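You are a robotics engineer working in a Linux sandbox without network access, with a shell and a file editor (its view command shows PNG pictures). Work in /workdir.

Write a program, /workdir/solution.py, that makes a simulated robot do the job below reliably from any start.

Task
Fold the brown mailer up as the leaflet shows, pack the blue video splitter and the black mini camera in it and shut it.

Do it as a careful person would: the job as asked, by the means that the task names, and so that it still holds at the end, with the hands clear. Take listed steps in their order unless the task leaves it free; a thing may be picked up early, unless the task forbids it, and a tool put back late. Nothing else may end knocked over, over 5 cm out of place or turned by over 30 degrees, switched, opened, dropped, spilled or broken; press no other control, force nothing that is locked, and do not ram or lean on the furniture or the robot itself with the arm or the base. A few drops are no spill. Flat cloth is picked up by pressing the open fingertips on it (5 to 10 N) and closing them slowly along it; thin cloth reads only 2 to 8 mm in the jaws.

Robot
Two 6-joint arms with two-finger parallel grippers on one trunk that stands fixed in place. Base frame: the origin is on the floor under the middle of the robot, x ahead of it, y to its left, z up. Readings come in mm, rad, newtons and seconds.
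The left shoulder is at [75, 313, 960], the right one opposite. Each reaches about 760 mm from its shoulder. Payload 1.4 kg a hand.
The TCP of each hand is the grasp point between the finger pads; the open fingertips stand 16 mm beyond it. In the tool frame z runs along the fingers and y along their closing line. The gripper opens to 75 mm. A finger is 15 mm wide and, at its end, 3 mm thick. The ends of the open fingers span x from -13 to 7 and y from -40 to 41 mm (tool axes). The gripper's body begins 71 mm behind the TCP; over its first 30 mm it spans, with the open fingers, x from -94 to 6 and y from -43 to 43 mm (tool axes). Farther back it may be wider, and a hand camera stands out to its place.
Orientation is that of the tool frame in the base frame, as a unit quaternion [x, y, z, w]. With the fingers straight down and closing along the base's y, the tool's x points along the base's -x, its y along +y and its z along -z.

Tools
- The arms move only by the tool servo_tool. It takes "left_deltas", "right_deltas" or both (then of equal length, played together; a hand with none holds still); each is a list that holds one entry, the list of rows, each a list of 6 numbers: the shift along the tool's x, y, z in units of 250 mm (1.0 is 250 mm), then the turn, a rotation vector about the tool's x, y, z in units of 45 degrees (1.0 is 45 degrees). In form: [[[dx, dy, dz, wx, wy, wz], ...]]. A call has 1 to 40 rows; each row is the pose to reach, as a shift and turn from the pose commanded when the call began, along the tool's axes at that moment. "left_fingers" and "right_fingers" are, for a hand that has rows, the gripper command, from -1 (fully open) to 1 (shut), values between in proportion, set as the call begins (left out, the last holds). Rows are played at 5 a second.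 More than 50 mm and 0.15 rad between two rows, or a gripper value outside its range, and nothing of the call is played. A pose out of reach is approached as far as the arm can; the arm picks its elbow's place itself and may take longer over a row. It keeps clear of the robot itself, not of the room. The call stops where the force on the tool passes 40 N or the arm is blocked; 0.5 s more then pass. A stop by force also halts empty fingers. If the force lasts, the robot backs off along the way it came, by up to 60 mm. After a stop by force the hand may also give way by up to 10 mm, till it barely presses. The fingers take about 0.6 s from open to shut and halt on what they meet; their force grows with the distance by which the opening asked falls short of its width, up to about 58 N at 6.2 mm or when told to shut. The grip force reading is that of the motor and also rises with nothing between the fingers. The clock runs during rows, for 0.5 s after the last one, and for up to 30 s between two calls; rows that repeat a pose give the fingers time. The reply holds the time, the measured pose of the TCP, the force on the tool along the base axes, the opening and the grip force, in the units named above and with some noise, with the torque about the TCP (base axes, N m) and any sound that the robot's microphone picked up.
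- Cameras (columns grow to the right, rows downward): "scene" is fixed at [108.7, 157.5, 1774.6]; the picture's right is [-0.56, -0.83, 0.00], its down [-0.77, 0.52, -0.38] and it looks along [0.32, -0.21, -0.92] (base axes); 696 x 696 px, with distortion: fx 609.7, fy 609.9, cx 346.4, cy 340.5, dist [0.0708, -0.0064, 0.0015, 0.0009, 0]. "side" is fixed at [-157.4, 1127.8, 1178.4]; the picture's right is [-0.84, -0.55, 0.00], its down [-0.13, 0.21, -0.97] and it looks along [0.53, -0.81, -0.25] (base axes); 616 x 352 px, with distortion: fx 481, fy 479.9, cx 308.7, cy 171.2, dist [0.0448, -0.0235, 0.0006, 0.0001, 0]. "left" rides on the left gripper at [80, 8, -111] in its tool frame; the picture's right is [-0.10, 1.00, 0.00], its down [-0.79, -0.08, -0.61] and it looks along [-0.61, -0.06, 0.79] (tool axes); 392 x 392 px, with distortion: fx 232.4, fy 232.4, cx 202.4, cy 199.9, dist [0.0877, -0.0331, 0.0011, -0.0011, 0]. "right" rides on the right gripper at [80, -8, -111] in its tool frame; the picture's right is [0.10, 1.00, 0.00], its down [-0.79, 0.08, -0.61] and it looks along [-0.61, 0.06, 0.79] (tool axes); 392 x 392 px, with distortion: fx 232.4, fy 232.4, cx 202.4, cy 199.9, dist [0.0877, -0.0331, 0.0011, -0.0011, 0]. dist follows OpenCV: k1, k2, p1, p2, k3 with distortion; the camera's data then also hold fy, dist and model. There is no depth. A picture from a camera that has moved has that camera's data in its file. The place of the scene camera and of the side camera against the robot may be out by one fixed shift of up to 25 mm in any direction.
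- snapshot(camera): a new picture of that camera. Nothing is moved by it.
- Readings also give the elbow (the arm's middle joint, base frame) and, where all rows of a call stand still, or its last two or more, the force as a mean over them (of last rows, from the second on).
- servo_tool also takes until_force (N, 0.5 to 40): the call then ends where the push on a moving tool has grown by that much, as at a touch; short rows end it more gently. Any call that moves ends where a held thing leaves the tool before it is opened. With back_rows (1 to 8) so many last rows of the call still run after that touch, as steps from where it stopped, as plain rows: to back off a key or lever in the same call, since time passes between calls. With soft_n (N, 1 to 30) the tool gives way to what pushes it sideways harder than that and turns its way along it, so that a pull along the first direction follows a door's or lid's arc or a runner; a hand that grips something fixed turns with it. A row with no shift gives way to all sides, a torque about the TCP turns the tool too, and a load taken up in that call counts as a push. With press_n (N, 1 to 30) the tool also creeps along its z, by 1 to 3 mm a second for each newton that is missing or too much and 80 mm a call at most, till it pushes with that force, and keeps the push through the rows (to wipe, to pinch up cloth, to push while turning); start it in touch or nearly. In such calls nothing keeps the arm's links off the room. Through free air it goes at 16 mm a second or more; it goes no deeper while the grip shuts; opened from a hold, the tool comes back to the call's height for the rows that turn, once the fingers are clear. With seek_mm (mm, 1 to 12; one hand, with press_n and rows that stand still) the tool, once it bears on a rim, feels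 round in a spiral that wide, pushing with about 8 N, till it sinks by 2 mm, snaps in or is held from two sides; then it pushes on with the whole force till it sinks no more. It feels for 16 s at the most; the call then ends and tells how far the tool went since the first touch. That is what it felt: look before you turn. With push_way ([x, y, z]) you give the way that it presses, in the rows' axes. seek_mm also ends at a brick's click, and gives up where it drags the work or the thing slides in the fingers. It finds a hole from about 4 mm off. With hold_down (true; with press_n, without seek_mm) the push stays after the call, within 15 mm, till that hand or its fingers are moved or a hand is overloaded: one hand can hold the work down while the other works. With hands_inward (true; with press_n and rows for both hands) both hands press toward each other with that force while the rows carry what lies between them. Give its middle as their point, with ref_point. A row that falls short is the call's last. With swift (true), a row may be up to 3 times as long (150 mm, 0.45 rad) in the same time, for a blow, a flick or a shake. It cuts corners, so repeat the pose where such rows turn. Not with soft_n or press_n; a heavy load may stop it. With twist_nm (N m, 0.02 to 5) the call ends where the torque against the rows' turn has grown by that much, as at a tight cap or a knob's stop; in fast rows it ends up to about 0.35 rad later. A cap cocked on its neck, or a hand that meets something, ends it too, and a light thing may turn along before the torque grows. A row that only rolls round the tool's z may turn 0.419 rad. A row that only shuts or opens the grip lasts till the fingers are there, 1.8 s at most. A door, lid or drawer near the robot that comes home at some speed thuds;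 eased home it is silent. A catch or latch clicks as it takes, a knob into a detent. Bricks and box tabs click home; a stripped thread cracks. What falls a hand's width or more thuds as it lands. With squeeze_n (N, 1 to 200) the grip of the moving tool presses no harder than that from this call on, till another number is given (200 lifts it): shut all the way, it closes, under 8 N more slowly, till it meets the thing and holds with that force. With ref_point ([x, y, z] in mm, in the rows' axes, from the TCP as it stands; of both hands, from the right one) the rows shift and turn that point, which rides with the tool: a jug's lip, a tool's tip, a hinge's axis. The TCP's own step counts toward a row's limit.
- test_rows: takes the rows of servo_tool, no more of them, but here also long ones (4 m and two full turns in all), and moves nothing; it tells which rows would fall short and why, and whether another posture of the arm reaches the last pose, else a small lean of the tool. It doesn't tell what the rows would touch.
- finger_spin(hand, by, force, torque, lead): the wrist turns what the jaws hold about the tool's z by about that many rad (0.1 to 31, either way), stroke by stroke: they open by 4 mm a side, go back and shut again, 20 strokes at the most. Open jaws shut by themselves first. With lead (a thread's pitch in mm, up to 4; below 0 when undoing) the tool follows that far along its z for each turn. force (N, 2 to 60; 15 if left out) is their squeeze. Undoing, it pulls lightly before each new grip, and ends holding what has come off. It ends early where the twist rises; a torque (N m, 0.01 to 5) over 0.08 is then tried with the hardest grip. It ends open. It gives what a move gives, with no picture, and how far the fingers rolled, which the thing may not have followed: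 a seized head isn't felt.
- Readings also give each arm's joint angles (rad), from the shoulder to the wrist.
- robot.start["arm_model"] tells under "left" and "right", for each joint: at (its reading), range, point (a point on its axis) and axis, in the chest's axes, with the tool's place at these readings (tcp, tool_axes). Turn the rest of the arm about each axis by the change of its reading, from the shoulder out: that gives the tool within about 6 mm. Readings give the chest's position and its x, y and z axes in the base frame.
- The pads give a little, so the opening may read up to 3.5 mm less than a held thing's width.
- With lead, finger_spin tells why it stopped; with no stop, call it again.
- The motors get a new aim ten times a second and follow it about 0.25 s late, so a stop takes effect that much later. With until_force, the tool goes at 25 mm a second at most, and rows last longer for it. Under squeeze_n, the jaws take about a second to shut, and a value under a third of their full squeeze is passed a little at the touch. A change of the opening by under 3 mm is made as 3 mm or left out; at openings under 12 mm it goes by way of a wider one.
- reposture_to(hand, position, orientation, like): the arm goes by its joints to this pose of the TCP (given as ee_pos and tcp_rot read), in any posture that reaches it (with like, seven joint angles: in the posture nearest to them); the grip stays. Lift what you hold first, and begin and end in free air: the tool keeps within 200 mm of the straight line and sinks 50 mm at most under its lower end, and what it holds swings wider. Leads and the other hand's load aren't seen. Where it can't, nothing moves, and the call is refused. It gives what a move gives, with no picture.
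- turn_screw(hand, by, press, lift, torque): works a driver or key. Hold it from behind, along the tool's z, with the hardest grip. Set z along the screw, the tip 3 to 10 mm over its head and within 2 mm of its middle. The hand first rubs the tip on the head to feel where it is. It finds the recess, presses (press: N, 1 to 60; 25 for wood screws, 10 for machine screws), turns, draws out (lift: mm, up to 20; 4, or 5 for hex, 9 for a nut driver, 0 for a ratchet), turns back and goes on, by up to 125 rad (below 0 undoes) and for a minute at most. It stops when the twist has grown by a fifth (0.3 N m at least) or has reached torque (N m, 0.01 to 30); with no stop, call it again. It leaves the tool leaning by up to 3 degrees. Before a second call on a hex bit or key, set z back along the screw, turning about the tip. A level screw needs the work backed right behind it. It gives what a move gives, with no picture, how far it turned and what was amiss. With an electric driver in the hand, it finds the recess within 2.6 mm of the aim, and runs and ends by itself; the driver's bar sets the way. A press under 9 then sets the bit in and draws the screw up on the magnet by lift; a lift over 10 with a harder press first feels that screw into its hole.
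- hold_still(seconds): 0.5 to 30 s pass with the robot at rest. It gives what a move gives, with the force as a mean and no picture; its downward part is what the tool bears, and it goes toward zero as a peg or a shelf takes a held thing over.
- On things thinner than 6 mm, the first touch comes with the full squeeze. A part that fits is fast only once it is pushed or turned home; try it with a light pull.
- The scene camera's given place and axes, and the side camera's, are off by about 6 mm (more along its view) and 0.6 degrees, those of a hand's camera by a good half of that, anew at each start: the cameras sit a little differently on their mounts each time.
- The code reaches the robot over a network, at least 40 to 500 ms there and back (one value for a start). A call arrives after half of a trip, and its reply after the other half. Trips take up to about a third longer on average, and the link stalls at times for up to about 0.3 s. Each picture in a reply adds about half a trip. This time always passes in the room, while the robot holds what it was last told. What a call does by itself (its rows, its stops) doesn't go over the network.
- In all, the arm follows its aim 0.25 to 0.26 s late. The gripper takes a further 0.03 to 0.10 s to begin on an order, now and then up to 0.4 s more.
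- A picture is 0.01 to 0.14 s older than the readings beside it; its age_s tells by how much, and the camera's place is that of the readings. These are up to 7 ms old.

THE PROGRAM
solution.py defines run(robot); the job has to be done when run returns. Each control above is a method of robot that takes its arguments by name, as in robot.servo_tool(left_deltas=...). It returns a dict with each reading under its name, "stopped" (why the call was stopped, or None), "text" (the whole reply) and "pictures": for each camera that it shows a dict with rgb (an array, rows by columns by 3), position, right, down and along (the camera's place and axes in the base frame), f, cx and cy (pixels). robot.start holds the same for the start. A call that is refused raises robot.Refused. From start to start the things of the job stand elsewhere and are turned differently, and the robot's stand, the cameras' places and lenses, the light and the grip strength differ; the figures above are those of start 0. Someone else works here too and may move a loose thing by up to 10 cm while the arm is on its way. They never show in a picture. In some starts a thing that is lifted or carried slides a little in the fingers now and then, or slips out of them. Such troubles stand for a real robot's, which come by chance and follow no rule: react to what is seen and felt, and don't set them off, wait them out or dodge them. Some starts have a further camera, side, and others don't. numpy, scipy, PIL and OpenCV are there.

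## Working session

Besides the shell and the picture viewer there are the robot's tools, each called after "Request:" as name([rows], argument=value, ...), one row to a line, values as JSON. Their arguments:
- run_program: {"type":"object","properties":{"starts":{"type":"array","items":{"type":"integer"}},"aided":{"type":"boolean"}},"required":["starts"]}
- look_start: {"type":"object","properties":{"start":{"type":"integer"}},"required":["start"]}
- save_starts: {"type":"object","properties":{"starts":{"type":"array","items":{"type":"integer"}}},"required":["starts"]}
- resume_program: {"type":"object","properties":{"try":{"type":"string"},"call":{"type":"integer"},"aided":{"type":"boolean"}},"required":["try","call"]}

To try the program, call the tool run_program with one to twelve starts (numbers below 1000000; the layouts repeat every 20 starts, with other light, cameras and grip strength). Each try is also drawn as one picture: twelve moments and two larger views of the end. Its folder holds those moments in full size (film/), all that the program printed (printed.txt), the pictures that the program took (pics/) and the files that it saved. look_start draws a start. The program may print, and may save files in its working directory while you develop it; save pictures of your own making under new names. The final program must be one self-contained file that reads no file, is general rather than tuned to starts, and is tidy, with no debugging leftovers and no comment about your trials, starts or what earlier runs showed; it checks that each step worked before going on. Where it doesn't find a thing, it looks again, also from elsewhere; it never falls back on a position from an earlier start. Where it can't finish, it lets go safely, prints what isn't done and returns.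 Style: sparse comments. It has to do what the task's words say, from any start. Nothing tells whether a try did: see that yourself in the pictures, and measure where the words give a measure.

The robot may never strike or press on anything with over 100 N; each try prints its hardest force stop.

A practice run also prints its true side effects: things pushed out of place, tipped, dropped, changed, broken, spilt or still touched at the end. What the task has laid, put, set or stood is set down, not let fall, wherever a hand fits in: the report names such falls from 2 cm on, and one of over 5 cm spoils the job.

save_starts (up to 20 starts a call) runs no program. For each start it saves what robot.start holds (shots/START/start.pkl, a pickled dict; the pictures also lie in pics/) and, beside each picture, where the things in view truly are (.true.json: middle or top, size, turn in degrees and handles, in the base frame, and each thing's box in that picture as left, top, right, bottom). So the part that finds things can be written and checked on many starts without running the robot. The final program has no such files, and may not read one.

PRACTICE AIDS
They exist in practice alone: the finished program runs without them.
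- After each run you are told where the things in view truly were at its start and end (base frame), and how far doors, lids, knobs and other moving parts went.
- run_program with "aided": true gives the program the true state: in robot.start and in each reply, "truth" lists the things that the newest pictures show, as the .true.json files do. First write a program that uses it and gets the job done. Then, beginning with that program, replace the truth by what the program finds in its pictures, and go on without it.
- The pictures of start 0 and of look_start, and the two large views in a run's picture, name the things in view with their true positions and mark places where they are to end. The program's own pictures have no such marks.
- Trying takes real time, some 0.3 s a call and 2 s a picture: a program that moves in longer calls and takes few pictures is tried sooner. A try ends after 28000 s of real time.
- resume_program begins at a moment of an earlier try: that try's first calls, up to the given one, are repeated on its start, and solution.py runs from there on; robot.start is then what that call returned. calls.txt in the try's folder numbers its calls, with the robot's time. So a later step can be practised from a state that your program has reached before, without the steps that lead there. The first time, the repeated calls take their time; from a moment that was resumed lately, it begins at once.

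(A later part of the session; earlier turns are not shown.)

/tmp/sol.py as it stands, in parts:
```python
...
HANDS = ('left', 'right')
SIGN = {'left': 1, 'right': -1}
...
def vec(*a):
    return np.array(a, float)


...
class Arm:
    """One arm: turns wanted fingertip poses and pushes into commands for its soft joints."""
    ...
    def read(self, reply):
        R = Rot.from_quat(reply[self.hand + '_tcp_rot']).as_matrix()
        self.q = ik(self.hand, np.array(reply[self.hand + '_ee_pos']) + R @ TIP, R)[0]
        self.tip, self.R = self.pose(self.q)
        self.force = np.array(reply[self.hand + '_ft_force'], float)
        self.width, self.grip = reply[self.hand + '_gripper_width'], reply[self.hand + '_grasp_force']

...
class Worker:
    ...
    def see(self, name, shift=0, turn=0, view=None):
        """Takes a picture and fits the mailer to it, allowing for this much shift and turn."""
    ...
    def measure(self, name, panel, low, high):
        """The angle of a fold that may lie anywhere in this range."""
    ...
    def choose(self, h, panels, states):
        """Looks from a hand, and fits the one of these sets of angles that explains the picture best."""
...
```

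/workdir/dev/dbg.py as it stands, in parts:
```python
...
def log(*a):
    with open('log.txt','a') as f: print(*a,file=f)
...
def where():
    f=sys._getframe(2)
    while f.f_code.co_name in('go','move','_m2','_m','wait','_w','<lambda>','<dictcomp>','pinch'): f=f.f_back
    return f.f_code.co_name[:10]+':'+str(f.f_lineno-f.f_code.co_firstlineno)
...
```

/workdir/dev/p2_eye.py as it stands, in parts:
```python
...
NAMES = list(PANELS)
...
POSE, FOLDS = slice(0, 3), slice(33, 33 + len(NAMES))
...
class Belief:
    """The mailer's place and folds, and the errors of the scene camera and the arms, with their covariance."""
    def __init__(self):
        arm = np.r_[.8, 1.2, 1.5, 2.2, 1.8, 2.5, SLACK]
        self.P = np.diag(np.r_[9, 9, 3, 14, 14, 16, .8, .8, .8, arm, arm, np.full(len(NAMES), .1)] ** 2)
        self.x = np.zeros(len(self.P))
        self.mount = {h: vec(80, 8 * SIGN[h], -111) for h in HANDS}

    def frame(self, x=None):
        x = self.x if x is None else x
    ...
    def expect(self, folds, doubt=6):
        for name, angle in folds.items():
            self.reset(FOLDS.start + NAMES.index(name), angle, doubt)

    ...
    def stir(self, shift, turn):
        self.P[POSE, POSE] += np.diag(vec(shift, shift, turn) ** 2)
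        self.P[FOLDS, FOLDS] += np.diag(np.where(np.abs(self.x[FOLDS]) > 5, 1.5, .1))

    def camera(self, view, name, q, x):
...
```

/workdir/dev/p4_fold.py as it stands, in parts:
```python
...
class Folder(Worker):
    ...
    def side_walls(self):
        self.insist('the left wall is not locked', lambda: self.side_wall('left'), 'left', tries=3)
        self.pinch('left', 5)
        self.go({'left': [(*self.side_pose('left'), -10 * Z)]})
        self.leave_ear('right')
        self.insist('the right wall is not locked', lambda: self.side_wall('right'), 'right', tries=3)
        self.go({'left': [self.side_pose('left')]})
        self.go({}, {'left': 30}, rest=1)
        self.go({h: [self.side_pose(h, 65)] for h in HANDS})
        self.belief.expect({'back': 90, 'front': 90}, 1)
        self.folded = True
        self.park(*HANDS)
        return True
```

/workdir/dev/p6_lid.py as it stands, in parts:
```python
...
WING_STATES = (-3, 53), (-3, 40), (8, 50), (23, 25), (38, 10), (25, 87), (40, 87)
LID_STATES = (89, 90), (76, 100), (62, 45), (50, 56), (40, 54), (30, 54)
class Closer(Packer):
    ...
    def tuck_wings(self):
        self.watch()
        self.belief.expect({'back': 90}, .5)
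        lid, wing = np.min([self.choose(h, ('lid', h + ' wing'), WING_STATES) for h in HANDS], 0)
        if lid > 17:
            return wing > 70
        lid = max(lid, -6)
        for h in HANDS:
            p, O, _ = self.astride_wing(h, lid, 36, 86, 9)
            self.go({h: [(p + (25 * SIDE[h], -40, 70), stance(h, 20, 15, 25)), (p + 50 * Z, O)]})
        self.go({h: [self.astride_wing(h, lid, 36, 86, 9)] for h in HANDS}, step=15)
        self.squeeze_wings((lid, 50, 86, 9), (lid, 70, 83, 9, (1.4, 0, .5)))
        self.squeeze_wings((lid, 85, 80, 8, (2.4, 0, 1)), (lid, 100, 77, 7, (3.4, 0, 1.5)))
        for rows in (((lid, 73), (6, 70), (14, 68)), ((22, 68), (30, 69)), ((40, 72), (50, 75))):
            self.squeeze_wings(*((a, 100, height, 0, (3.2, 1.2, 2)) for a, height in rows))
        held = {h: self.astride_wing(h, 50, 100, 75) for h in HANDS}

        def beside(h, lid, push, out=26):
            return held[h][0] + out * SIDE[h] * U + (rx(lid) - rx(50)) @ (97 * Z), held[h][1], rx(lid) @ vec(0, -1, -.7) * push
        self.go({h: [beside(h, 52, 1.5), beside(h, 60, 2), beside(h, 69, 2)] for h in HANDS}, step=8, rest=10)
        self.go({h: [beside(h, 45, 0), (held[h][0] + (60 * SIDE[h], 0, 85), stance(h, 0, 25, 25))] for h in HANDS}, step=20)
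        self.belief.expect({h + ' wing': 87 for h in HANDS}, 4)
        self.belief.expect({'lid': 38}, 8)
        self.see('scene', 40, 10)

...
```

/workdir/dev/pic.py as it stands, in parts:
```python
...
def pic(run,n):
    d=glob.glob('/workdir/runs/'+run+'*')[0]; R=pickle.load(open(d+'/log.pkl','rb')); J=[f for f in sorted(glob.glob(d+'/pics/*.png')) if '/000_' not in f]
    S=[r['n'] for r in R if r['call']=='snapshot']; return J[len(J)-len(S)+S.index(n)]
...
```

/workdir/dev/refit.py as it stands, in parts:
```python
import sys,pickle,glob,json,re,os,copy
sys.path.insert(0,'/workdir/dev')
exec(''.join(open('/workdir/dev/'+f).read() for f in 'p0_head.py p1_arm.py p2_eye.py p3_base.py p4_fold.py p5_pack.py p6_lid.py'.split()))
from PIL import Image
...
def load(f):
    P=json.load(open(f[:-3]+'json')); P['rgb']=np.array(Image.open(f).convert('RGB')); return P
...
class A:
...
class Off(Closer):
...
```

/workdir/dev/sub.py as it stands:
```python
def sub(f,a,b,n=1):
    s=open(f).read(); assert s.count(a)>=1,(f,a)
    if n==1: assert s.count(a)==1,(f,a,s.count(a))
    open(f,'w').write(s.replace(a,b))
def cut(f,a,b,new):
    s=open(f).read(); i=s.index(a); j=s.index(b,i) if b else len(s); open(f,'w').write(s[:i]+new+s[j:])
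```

View /tmp/a.png

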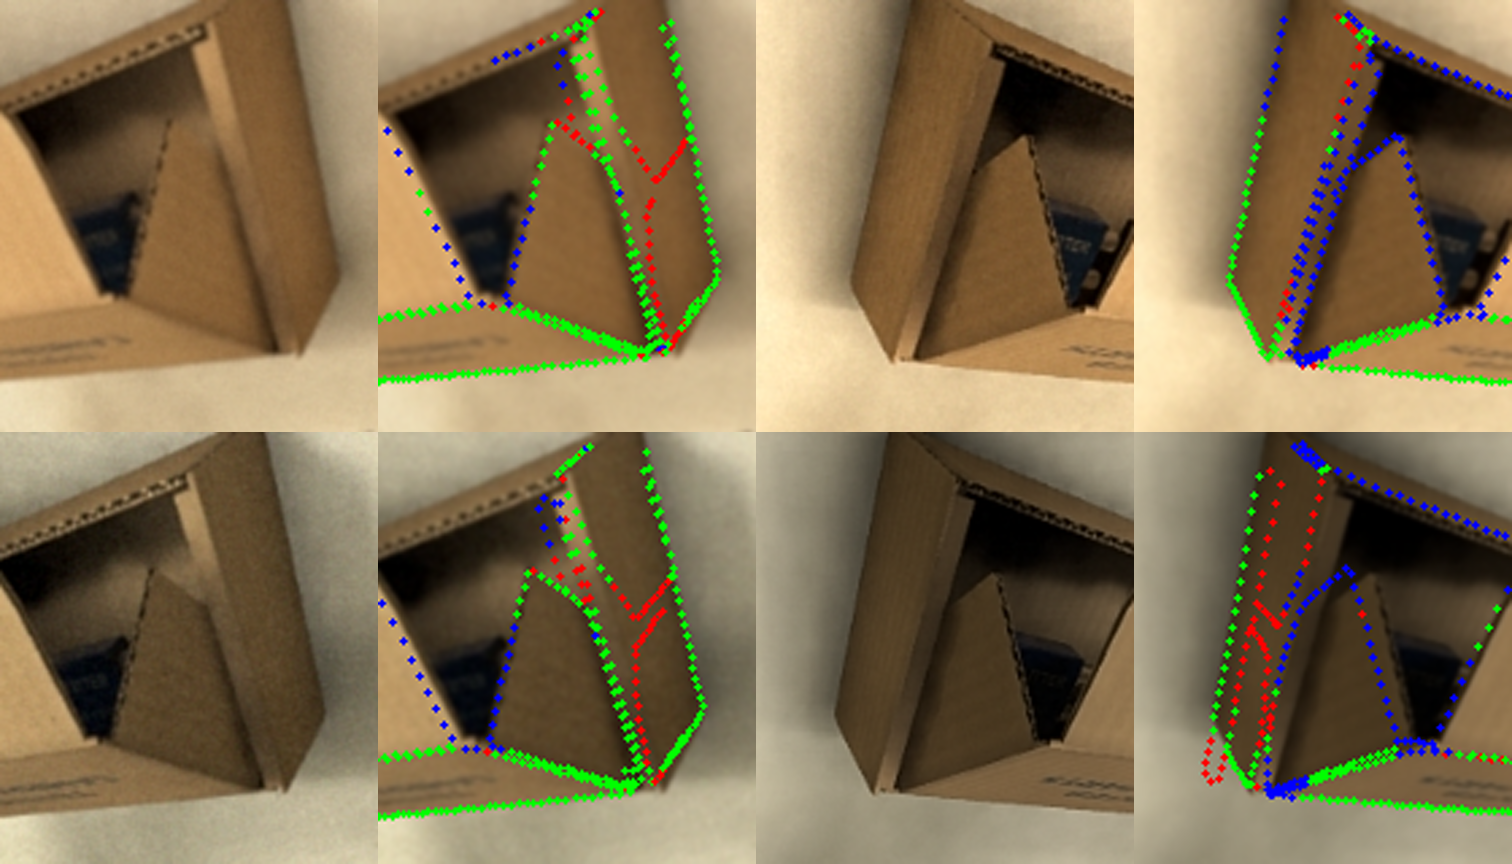

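```bash
cd /workdir/dev; cat > /tmp/ed.py <<'EOF'
import sys; sys.path.insert(0,'/workdir/dev')
from sub import *
f='p2_eye.py'
sub(f,"""        self.mount = {h: vec(80, 8 * SIGN[h], -111) for h in HANDS}
""","""        self.mount = {h: vec(80, 8 * SIGN[h], -111) for h in HANDS}
        self.rigid = np.zeros(len(NAMES), bool)
""")
sub(f,"""        self.P[FOLDS, FOLDS] += np.diag(np.where(np.abs(self.x[FOLDS]) > 5, 1.5, .1))
""","""        self.P[FOLDS, FOLDS] += np.diag(np.where(np.abs(self.x[FOLDS]) > 5, 1.5, .1) * ~self.rigid)

    def fix_walls(self):
        self.rigid = ~np.isin(NAMES, ('base', 'lid', 'flap', 'left wing', 'right wing'))
        self.expect({name: 90 for name, rigid in zip(NAMES, self.rigid) if rigid}, .3)
""")
sub('p4_fold.py',"        self.belief.expect({'back': 90, 'front': 90}, 1)\n","        self.belief.fix_walls()\n")
sub('p6_lid.py',"        self.belief.expect({'back': 90}, .5)\n","")
EOF
python3 /tmp/ed.py; cat > seq.py <<'EOF'
# replays the looks of the lid stage; argv: part, variant
import sys
exec(open('/workdir/dev/refit.py').read().split('FITS=[]')[0])
FITS=[]; _match=Belief.match
def _mt(self,view,name,q,x):
    f=_match(self,view,name,q,x); FITS.append((view,name,q,f)); return f
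Belief.match=_mt
_see=Worker.see; LAST={}
def _s(self,name,*a,**k):
    FITS.clear(); ok=_see(self,name,*a,**k); x=self.belief.x; view,name,q,fit=next((f for f in FITS if f[3][0] is x and ok),None) or max(FITS,key=lambda f:len(f[3][2]))
    LAST.update(ok=ok,found=len(fit[2]),open=len(fit[3]),x=x.copy(),P=self.belief.P.copy(),q=q,mount=self.belief.mount); return ok
Worker.see=_s
var=sys.argv[2]; out={}
if len(sys.argv)>3: exec(open(sys.argv[3]).read())
for d in sorted(glob.glob('/workdir/runs/05[0-9]_*'))[int(sys.argv[1])::2]:
    if not os.path.exists(d+'/log.pkl'): continue
    run=os.path.basename(d); L=open(d+'/log.txt').read(); m=re.search(r'== wings call (\d+)',L)
    if not m or '== shut' not in L: continue
    R=pickle.load(open(d+'/log.pkl','rb')); S=[(r,R[i-1]) for i,r in enumerate(R) if r['call']=='snapshot' and r['n']>int(m[1])]
    cams=''.join(r['args']['camera'][0] for r,_ in S)
    if not cams.startswith('lrlrrllrslrr'): continue
    J=Off.__new__(Off); J.belief=B=Belief(); B.x,B.P,B.mount=copy.deepcopy(S[0][0]['belief']); J.arm={h:A() for h in HANDS}; J.body=J
    if var!='old': B.fix_walls()
    def look(name):
        r,b=S[K[0]]
        if r['args']['camera']!=name or K[1]: raise Upset
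        K[1]=1
        if name in HANDS: J.arm[name].q=Arm(name,b['r']).q
        return load(pic(run,r['n']))
    J.look=look
    ex_=lambda *a:B.expect(*a)
    ls=lambda:(ex_({s+' wing':88 for s in HANDS},1),J.choose('right',('lid','flap'),LID_STATES))
    cw=lambda h:lambda:(var=='old' and h=='left' and ex_({'back':90},.5),J.choose(h,('lid',h+' wing'),WING_STATES))
    steps=[lambda:J.see('left',3,1),lambda:J.see('right',3,1),lambda:(ex_({h+' wing':50 for h in HANDS},6),J.measure('left','left wing',0,80)),lambda:J.measure('right','right wing',0,80),
      lambda:J.see('right',3,1),lambda:(ex_({'flap':52,'lid':0},5),J.measure('left','flap',0,66)),cw('left'),cw('right'),
      lambda:(ex_({h+' wing':87 for h in HANDS},4),ex_({'lid':38},8),J.see('scene',40,10)),cw('left'),cw('right'),ls]
    if cams=='lrlrrllrslrrlrs': steps+=[lambda:J.see('left',3,1),ls,lambda:J.measure('scene','lid',50,95)]
    rows=[]
    for k,f in enumerate(steps):
        K=[k,0]
        try: f()
        except Upset: pass
        T={}
        for r in R:
            if S[0][0]['n']-8<r['n']<=S[k][0]['n']:
                t=r['r'].get('truth',[]); t=t['things'] if isinstance(t,dict) else t; T.update({x['name']:x for x in t})
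        t=T['brown mailer']; rows.append(dict(LAST,f=pic(run,S[k][0]['n']),true=np.r_[t['centre'][:2],t['yaw']],folds=[T.get('brown mailer '+n,{}).get('now',np.nan) for n in('lid','tuck flap')]))
    out[run]=rows
pickle.dump(out,open(f'/tmp/seq_{var}{sys.argv[1]}.pkl','wb')); print(len(out))
EOF
cat > seqs.py <<'EOF'
import sys,pickle,numpy as np
np.set_printoptions(precision=1,suppress=True,linewidth=200)
for var in sys.argv[1:]:
    D={**pickle.load(open(f'/tmp/seq_{var}0.pkl','rb')),**pickle.load(open(f'/tmp/seq_{var}1.pkl','rb'))}; print(var,len(D))
    for k in range(15):
        E=[];Q=[];F=[];bad=[]
        for run,rows in D.items():
            if k>=len(rows): continue
            off=[r['x'][:3]-r['true'] for r in rows]; E.append(off[k]-np.mean(off[2:4],0)); r=rows[k]; Q.append(r['found']/r['open']); F.append(r['x'][33+3:33+5]-r['folds'])
            if not r['ok']: bad.append(run[:3]+'_'+run[9:])
        E=np.array(E); print(k,'lrlrrllrslrrlrs'[k],'ratio min %.2f med %.2f'%(min(Q),np.median(Q)),'mean',E.mean(0),'sd',E.std(0),'max',abs(E).max(0),'lid,flap',np.nanmean(F,0),np.nanmax(np.abs(F),0),bad)
EOF
for v in old new; do (python3 seq.py 0 $v & python3 seq.py 1 $v; wait) 2>&1 | tail -5; done; python3 seqs.py old new 2>&1 | grep -v Warn
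```

```text
17
20
Still running in the background as job /tmp/bash_jobs.1000/12395f6cee19 (pid 20070).
```

```bash
cat /tmp/bash_jobs.1000/12395f6cee19/stdout /tmp/bash_jobs.1000/12395f6cee19/stderr
```

```text
17
20
17
20
old 37
0 l ratio min 0.78 med 0.92 mean [-2.7  0.4  0.3] sd [1.  1.  0.5] max [5.1 2.6 1.3] lid,flap [-1.2  0.7] [1.9 1.5] []
1 r ratio min 0.88 med 0.94 mean [-2.3 -0.7  0.5] sd [1.  1.4 0.4] max [3.7 3.6 1.1] lid,flap [-0.6  0.7] [1.4 1.5] []
2 l ratio min 0.81 med 0.91 mean [-0.   0.5  0. ] sd [0.4 0.6 0.2] max [1.2 1.7 0.4] lid,flap [-0.8  0.2] [1.7 1.1] []
3 r ratio min 0.85 med 0.94 mean [ 0.  -0.5 -0. ] sd [0.4 0.6 0.2] max [1.2 1.7 0.4] lid,flap [-0.3  0.3] [1.3 1. ] []
4 r ratio min 0.61 med 0.74 mean [-3.9  0.3  0.3] sd [3.6 0.7 0.4] max [14.6  1.7  2. ] lid,flap [-0.3  0.3] [1.3 0.9] []
5 l ratio min 0.80 med 0.94 mean [-2.9 -0.2  0.6] sd [1.2 0.9 0.4] max [5.5 3.3 2. ] lid,flap [-0.   1.5] [ 6.1 18.4] []
6 l ratio min 0.85 med 0.93 mean [-2.9 -0.4  0.5] sd [1.1 1.2 0.4] max [4.8 4.5 1.5] lid,flap [0.2 1.5] [ 3.6 16.9] []
7 r ratio min 0.80 med 0.91 mean [-3.2  0.5  0.1] sd [0.8 1.2 0.5] max [4.7 3.1 1.7] lid,flap [3.8 2.3] [10.9 19. ] []
8 s ratio min 0.59 med 0.97 mean [-2.9  0.9  0.3] sd [3.8 1.4 0.3] max [18.4  4.7  1. ] lid,flap [0.3 2. ] [ 4.4 18.4] ['050_376']
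9 l ratio min 0.63 med 0.87 mean [-3.8 -0.5  0.5] sd [1.5 0.9 0.4] max [7.  2.3 1.5] lid,flap [0.3 1.4] [ 4.1 16.1] []
10 r ratio min 0.77 med 0.91 mean [-3.6  0.1  0.3] sd [1.2 1.3 0.3] max [6.7 5.4 1.2] lid,flap [0.1 0.8] [ 3.4 15.1] []
11 r ratio min 0.62 med 0.80 mean [-4.4  1.4  0.4] sd [1.6 1.6 0.4] max [7.7 5.4 1. ] lid,flap [0.6 0.1] [ 3.4 12.3] ['059_2013']
12 l ratio min 0.80 med 0.95 mean [-4.2  0.1  0.1] sd [1.6 1.1 0.4] max [7.4 2.4 1.1] lid,flap [ 0.5 -0. ] [3.8 2.6] []
13 r ratio min 0.90 med 0.96 mean [-5.9  1.1  0.5] sd [1.  1.1 0.3] max [7.8 3.  1.3] lid,flap [1.3 2.3] [ 3.6 11.7] []
14 s ratio min 0.94 med 0.97 mean [-3.1  0.7  0.5] sd [0.9 0.9 0.4] max [5.5 2.6 1.5] lid,flap [-1.8  0.5] [ 4.2 11.7] []
new 37
0 l ratio min 0.88 med 0.95 mean [-3.7  0.5  0.4] sd [1.  0.9 0.5] max [5.9 2.3 1.5] lid,flap [-1.1  0.7] [1.9 1.5] []
1 r ratio min 0.94 med 0.96 mean [-3.  -1.3  0.4] sd [1.1 1.4 0.4] max [4.6 4.4 1.2] lid,flap [-0.5  0.7] [1.3 1.5] []
2 l ratio min 0.88 med 0.93 mean [-0.1  0.5 -0.1] sd [0.4 0.5 0.2] max [1.3 1.6 0.4] lid,flap [-0.3  0.1] [1.1 1.1] []
3 r ratio min 0.86 med 0.94 mean [ 0.1 -0.5  0.1] sd [0.4 0.5 0.2] max [1.3 1.6 0.4] lid,flap [-0.2  0.3] [0.9 1. ] []
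4 r ratio min 0.64 med 0.74 mean [-3.7 -0.1  0.4] sd [3.1 0.8 0.5] max [12.9  2.5  1.9] lid,flap [-0.1  0.3] [0.8 1.2] ['050_360']
5 l ratio min 0.90 med 0.96 mean [-3.6  0.7  0.4] sd [1.2 0.8 0.5] max [7.3 2.5 2.3] lid,flap [-0.4  1.7] [3.4 7.9] []
6 l ratio min 0.90 med 0.96 mean [-3.4  0.2  0.2] sd [1.  1.  0.4] max [5.3 2.6 1.1] lid,flap [-0.2  1.8] [2.7 7.9] []
7 r ratio min 0.79 med 0.91 mean [-3.6 -0.4  0.2] sd [0.7 1.  0.5] max [5.2 2.6 1.1] lid,flap [2.8 2.5] [ 8.2 12.4] []
8 s ratio min 0.59 med 0.96 mean [-3.9  0.3  0.3] sd [3.9 1.3 0.3] max [17.9  4.2  1.1] lid,flap [2.2 1.8] [ 5.2 12.3] ['050_376']
9 l ratio min 0.84 med 0.88 mean [-4.8  0.   0.3] sd [1.  0.7 0.3] max [6.4 1.5 1. ] lid,flap [1.2 0.1] [1.8 6.3] []
10 r ratio min 0.87 med 0.92 mean [-5.1 -0.3  0.4] sd [0.8 0.7 0.3] max [7.4 1.5 1.3] lid,flap [ 1.3 -0.4] [1.9 3.6] []
11 r ratio min 0.70 med 0.85 mean [-5.5  1.5  0.3] sd [0.9 0.7 0.4] max [7.4 2.6 1. ] lid,flap [ 1.6 -0.9] [2.2 2.4] []
12 l ratio min 0.81 med 0.94 mean [-5.3 -0.3  0.2] sd [1.  0.8 0.4] max [7.1 1.8 1.1] lid,flap [ 1.5 -0.7] [2.4 2.3] []
13 r ratio min 0.93 med 0.97 mean [-6.   1.5  0.6] sd [1.  0.9 0.3] max [8.4 3.4 1.3] lid,flap [3.2 5.5] [ 6.5 11.7] []
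14 s ratio min 0.96 med 0.98 mean [-4.   0.3  0.5] sd [0.9 0.9 0.4] max [6.5 2.  1.3] lid,flap [0.4 4.4] [ 4.8 11.7] []
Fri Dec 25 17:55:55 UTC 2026
```

```bash
cd /workdir/dev; ls; cat mk.sh fin.sh; wc -l p*.py; cat tweak.py resume.txt
```

```text
a.py
base0.py
boxed.py
boxed2.py
build.sh
cam.py
cg.py
ch.py
ch2.py
ch3.py
ch4.py
dbg.py
dm.py
dry.py
ds.py
e1.py
e2.py
e3.py
e4.py
e5.py
e6.py
e7.py
ears.py
ends.py
ex.py
fin.sh
final_054.py
final_057.py
fl.py
fl2.py
fo.py
ft.py
fw.py
gm.py
hm.py
hs.py
kin.py
lay.py
lg.sh
lib.py
ls.sh
m1.py
m2.py
m3.py
m4.py
m5.py
m6.py
m7.py
m8.py
mk.sh
mont.py
mt.py
mv.py
old
opt2.py
opt2d.py
opt3.py
p0_head.py
p1_arm.py
p2_eye.py
p3_base.py
p3_job.py
p3_old.py
p4_fold.py
p5_pack.py
p6_lid.py
p7_job.py
pic.py
raw.py
refit.py
resume.txt
rm.py
seq.py
seqs.py
sim2d.py
sm.sh
still.py
sub.py
sw.sh
t1.py
t10.py
t11.py
t12.py
t2.py
t3.py
t4.py
t5.py
t6.py
t7.py
t8.py
t9.py
try2d.py
tweak.py
vt.py
x0.py
#!/bin/sh
# mk.sh [NNN stage]
cd /workdir/dev; sh build.sh p4_fold.py p5_pack.py p6_lid.py p7_job.py dbg.py m8.py
if [ -n "$1" ]; then sed -i "s/^RESUME=None/RESUME=('$1','$2')/" ../solution.py; grep "^== $2 " ../runs/$1_*/log.txt; fi
cd /workdir/dev; sh build.sh p4_fold.py p5_pack.py p6_lid.py p7_job.py
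   56 p0_head.py
  205 p1_arm.py
  306 p2_eye.py
  178 p3_base.py
  173 p3_job.py
  173 p3_old.py
  295 p4_fold.py
  278 p5_pack.py
  168 p6_lid.py
   46 p7_job.py
    5 pic.py
 1883 total
{362:('050','camera'),349:('050','splitter'),350:('050','splitter')}
```

```bash
cd /workdir/dev; cat p6_lid.py p7_job.py
```

```text
# ---------------------------------------------------------------- shutting

HINGE = vec(0, 59, 69.5)
LID, SPAN = 114.3, 68
WING_STATES = (-3, 53), (-3, 40), (8, 50), (23, 25), (38, 10), (25, 87), (40, 87)
LID_STATES = (89, 90), (76, 100), (62, 45), (50, 56), (40, 54), (30, 54)


class Closer(Packer):
    def on_wing(self, h, lid, wing, point):
        """A point given from a wing's crease (out, behind, along), and the wing's turn."""
        s = SIDE[h]
        turn = rx(lid) @ rz(-s * wing)
        return HINGE + 97 * s * U + turn @ (vec(*point) * (s, 1, 1)), turn

    def wing_pose(self, h, wing, back=0):
        p, turn = self.on_wing(h, self.belief.fold('lid'), wing, (36, 0, 72))
        O = turn @ stance(h, 90, 0, 43)
        return p - back * O[:, 2], O

    def crease_wings(self):
        self.slide('left', 0, askew=any(self.arm[h].spare(*self.world(*self.wing_pose(h, 0, 45))[:2]) < 0 for h in HANDS))
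        rest = {h: self.belief.fold(h + ' wing') for h in HANDS}
        for h in HANDS:
            self.route(h, *self.world(*self.wing_pose(h, rest[h], 60))[:2], 50)
            self.check(h)
            self.go({h: [self.wing_pose(h, rest[h], 40), self.wing_pose(h, rest[h])]}, step=20)
            self.pinch(h)
        self.go({h: [self.wing_pose(h, w) for w in np.linspace(rest[h], 55, 4)] for h in HANDS})
        for h in HANDS:
            self.go({h: [self.wing_pose(h, w) for w in (70, 85, 103)]}, rest=2)
            self.go({h: [self.wing_pose(h, w) for w in (80, 55)]})
        self.go({}, {h: 18 for h in HANDS}, rest=1)
        self.go({h: [self.wing_pose(h, 52, 60)] for h in HANDS})
        self.belief.expect({h + ' wing': 50 for h in HANDS}, 6)
        return min(self.measure(h, h + ' wing', 0, 80) for h in HANDS) > 38

    def flap_pose(self, lid, flap, back=0, push=0):
        O = rx(lid + flap) @ stance('left', 90, 0, 40)
        p = HINGE + rx(lid) @ (LID * Z) + rx(lid + flap) @ (-52, 0, 33)
        return p - back * O[:, 2], O, push * rx(lid) @ V

    def watch(self):
        self.go({h: [((150 * SIDE[h], 0, 215), stance(h, 15, 6, 27))] for h in HANDS}, {h: SPAN for h in HANDS}, rest=1)

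    def crease_flap(self):
        h, o = 'left', 'right'
        self.take_wall(o)
        self.go({o: [(*self.side_pose(o), -8 * Z)]})
        lean = max(18 - self.belief.fold('flap'), 0)
        lid, flap = self.belief.fold('lid') - .3 * lean, self.belief.fold('flap') + 1.3 * lean
        self.route(h, *self.world(*self.flap_pose(lid, flap, 65))[:2], 56)
        self.go({h: [self.flap_pose(lid, flap, 45), self.flap_pose(lid, flap)]}, step=20)
        self.pinch(h)
        rolls = (0, 20, 0, 2), (-4, 40, 0, 3), (-12, 60, 0, 4), (-20, 80, 0, 4), (-28, 100, 0, 4), (-33, 113, 0, 4)
        self.go({h: [self.flap_pose(*roll) for roll in rolls if roll[1] > flap]}, rest=2)
        self.go({h: [self.flap_pose(*angles) for angles in ((-20, 85), (-8, 62), (0, 54))], o: [self.side_pose(o)]})
        self.go({}, {h: 22, o: 35}, rest=1)
        self.go({h: [self.flap_pose(0, 54, 60)], o: [self.side_pose(o, 55)]})
        self.belief.expect({'flap': 52, 'lid': 0}, 5)
        self.watch()
        return self.measure(h, 'flap', 0, 66) > 35

    def astride_wing(self, h, lid, wing, height, behind=0, push=NONE):
        """A hand with one fingertip on the wing's outer face and the other behind the lid."""
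        s, O = SIDE[h], stance(h, -42, 10, 17) @ ry(.5 * max(lid, 0))
        across = SPAN * O[:, 1] * np.sign(O[1, 1])
        depth = across[1] - behind - np.interp(lid, (0, 25), (6, 2))
        outer = vec(s * (98.5 + depth / np.tan(np.radians(wing))), -depth, height)
        return HINGE + rx(lid) @ (outer + across / 2 - 7 * O[:, 0]), rx(lid) @ O, rx(lid) @ (vec(*push) * (-s, -1, -1))

    def squeeze_wings(self, *rows):
        self.go({h: [self.astride_wing(h, *row) for row in rows] for h in HANDS}, step=8, rest=1)
        if any((self.tip(h) - self.aim(h)[0])[0] * SIDE[h] > 10 for h in HANDS):
            raise Upset

    def tuck_wings(self):
        self.watch()
        lid, wing = np.min([self.choose(h, ('lid', h + ' wing'), WING_STATES) for h in HANDS], 0)
        if lid > 17:
            return wing > 70
        lid = max(lid, -6)
        for h in HANDS:
            p, O, _ = self.astride_wing(h, lid, 36, 86, 9)
            self.go({h: [(p + (25 * SIDE[h], -40, 70), stance(h, 20, 15, 25)), (p + 50 * Z, O)]})
        self.go({h: [self.astride_wing(h, lid, 36, 86, 9)] for h in HANDS}, step=15)
        self.squeeze_wings((lid, 50, 86, 9), (lid, 70, 83, 9, (1.4, 0, .5)))
        self.squeeze_wings((lid, 85, 80, 8, (2.4, 0, 1)), (lid, 100, 77, 7, (3.4, 0, 1.5)))
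        for rows in (((lid, 73), (6, 70), (14, 68)), ((22, 68), (30, 69)), ((40, 72), (50, 75))):
            self.squeeze_wings(*((a, 100, height, 0, (3.2, 1.2, 2)) for a, height in rows))
        held = {h: self.astride_wing(h, 50, 100, 75) for h in HANDS}

        def beside(h, lid, push, out=26):
            return held[h][0] + out * SIDE[h] * U + (rx(lid) - rx(50)) @ (97 * Z), held[h][1], rx(lid) @ vec(0, -1, -.7) * push
        self.go({h: [beside(h, 52, 1.5), beside(h, 60, 2), beside(h, 69, 2)] for h in HANDS}, step=8, rest=10)
        self.go({h: [beside(h, 45, 0), (held[h][0] + (60 * SIDE[h], 0, 85), stance(h, 0, 25, 25))] for h in HANDS}, step=20)
        self.belief.expect({h + ' wing': 87 for h in HANDS}, 4)
        self.belief.expect({'lid': 38}, 8)
        self.see('scene', 40, 10)

    def cage(self, jaws, *rows, rest=1):
        """Moves the left hand with one fingertip on the lid and the other on the flap, tilted back against the lid."""
        def pose(lid, height, tilt, gap=0, ahead=0, down=0):
            turn = rx(max(lid - tilt, -8))
            p = HINGE + rx(lid) @ (12, 1.5 + gap, height) - turn @ V * jaws / 2
            return p, turn @ stance('left', 90, 0, 14), rx(lid) @ (0, -ahead, -down)
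        self.go({'left': [pose(*row) for row in rows]}, {'left': jaws}, step=8, rest=rest)

    def felt_flap(self):
        """The flap's angle, from where the fingertips on it and on the lid are."""
        arm = self.arm['left']
        rear, front = (self.local(arm.tip + s * (arm.width / 2 - 1.5) * arm.R[:, 1]) - HINGE for s in (1, -1))
        _, v, z = rx(np.degrees(np.arctan2(rear[1], rear[2]))) @ front - LID * Z
        return np.degrees(np.arctan2(-v, z)) % 360

    def pin_pose(self, z, force=0):
        """The right fingertips over the side wall, where they hold the mailer down."""
        return (103.5 + .4 * (z - 71), 8, z), stance('right', 0, 10, 30), -force * Z

    def lid_state(self):
        h = 'right'
        if self.parked(h):
            self.route(h, *self.world(*self.pin_pose(150))[:2])
        self.go({h: [self.pin_pose(150), self.pin_pose(125)]}, {h: 0}, rest=1)
        self.belief.expect({side + ' wing': 88 for side in HANDS}, 1)
        return self.choose(h, ('lid', 'flap'), LID_STATES)

    def tuck_flap(self):
        """Squeezes the flap in against the lid, and brings both down behind the front wall."""
        h, lid = 'left', self.belief.fold('lid')
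        self.cage(75, (lid, 90, 46, 17), (20 + lid / 2, 66, 50, 1, .5, 5))
        self.cage(75, (43, 60, 49, 0, .3, 7.5))
        self.go({}, {h: 65}, rest=2)
        self.cage(65, (43, 54, 43, 0, 1.8, 5.5))
        for jaws in (56, 51, 46):
            self.go({}, {h: jaws}, rest=2)
            if self.felt_flap() > 112:
                self.cage(jaws, (55, 54, 37, 0, 5, 5.3), (64, 55, 42, 0, 7, 4.5))
                self.cage(jaws, (74, 58, 64, 0, 7.5, 2))
                self.cage(75, (79, 58, 75, 0, 7, 1.5))
                return self.cage(75, (91, 60, 88, 0, 12), rest=10)

    def shut(self):
        h, o, away = 'left', 'right', ((-90, -20, 215), stance('left', 60, 10, 15))
        lid, flap = self.lid_state()
        if lid > 84:
            self.park(*HANDS)
            return self.measure('scene', 'lid', 50, 95) > 70
        if lid > 56 and flap < 75:
            raise Failed('tuck the flap in')
        self.go({o: [self.pin_pose(z) for z in (85, 76, 71)] + [self.pin_pose(70, 3)]}, step=10, rest=1)
        self.go({o: [self.pin_pose(71, 22)]}, rest=1)
        if self.tip(o)[2] < 55:
            raise Upset
        self.unpark(h)
        self.go({h: [away]}, {h: 75})
        self.cage(75, (min(lid, 46), 118, 46, 32))
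        self.check(h)
        if lid > 56:
            self.cage(75, (lid, 85, lid, 25), (lid, 85, lid, 0, 2), (91, 85, 88, 0, 12), rest=25)
        else:
            self.tuck_flap()
        p, O = self.aim(h)
        self.go({h: [(p, O)]}, {h: 75}, rest=1)
        self.go({h: [(p + 20 * Z, O), ((*p[:2], 200), O), away]}, step=30)
        self.go({o: [self.pin_pose(72)]})


class Job(Closer):
    def steps(self):
        """What is achieved, how, the hands that draw back after an upset, and the number of tries."""
        return [('find the mailer', self.survey, HANDS, 2),
                ('move ' + CAMERA.name + ' clear', lambda: self.clear_way(CAMERA), ['left'], 7),
                ('move ' + SPLITTER.name + ' clear', lambda: self.clear_way(SPLITTER), ['right'], 7),
                ('fold the right back ear', lambda: self.back_ear('right'), HANDS, 5),
                ('fold the left back ear', lambda: self.back_ear('left'), HANDS, 5),
                ('raise the back wall', self.square_up, HANDS, 3),
                ('raise the front wall', self.front_wall, ['left'], 5),
                ('fold the front ears', self.front_ears, HANDS, 1),
                ('hold the back wall upright', self.hold_back_wall, HANDS, 3),
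                ('lock the side walls', self.side_walls, HANDS, 1),
                ('pack ' + SPLITTER.name, lambda: self.pack(SPLITTER), HANDS, 8),
                ('leave the mailer within reach', lambda: not self.slide('right', 0), HANDS, 4),
                ('pack ' + CAMERA.name, lambda: self.pack(CAMERA), HANDS, 8),
                ('fold the wings', self.crease_wings, HANDS, 5),
                ('fold the flap', self.crease_flap, HANDS, 3),
                ('tuck the wings in', self.tuck_wings, HANDS, 5),
                ('shut the lid', self.shut, HANDS, 7)]

    def let_go(self):
        self.back_off(*HANDS)
        for h in HANDS:
            if self.holds(h):
                self.set_aside(h, self.world((230 * SIDE[h], 125 * (not self.folded), 0), DOWN)[0], self.belief.x[2])
        self.park(*HANDS)

    def work(self):
        steps = self.steps()
        try:
            while steps:
                what, step, hands, tries = steps[0]
                self.insist(what, step, *hands, tries=tries)
                steps.pop(0)
            print('The mailer is packed and shut.')
        except (Failed, self.body.robot.Refused) as error:
            print(f'Stopped at: {error}. Not done:', ', '.join(dict.fromkeys(step[0] for step in steps)))
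            with suppress(Upset, self.body.robot.Refused):
                self.let_go()


def run(robot):
    Job(robot).work()
```

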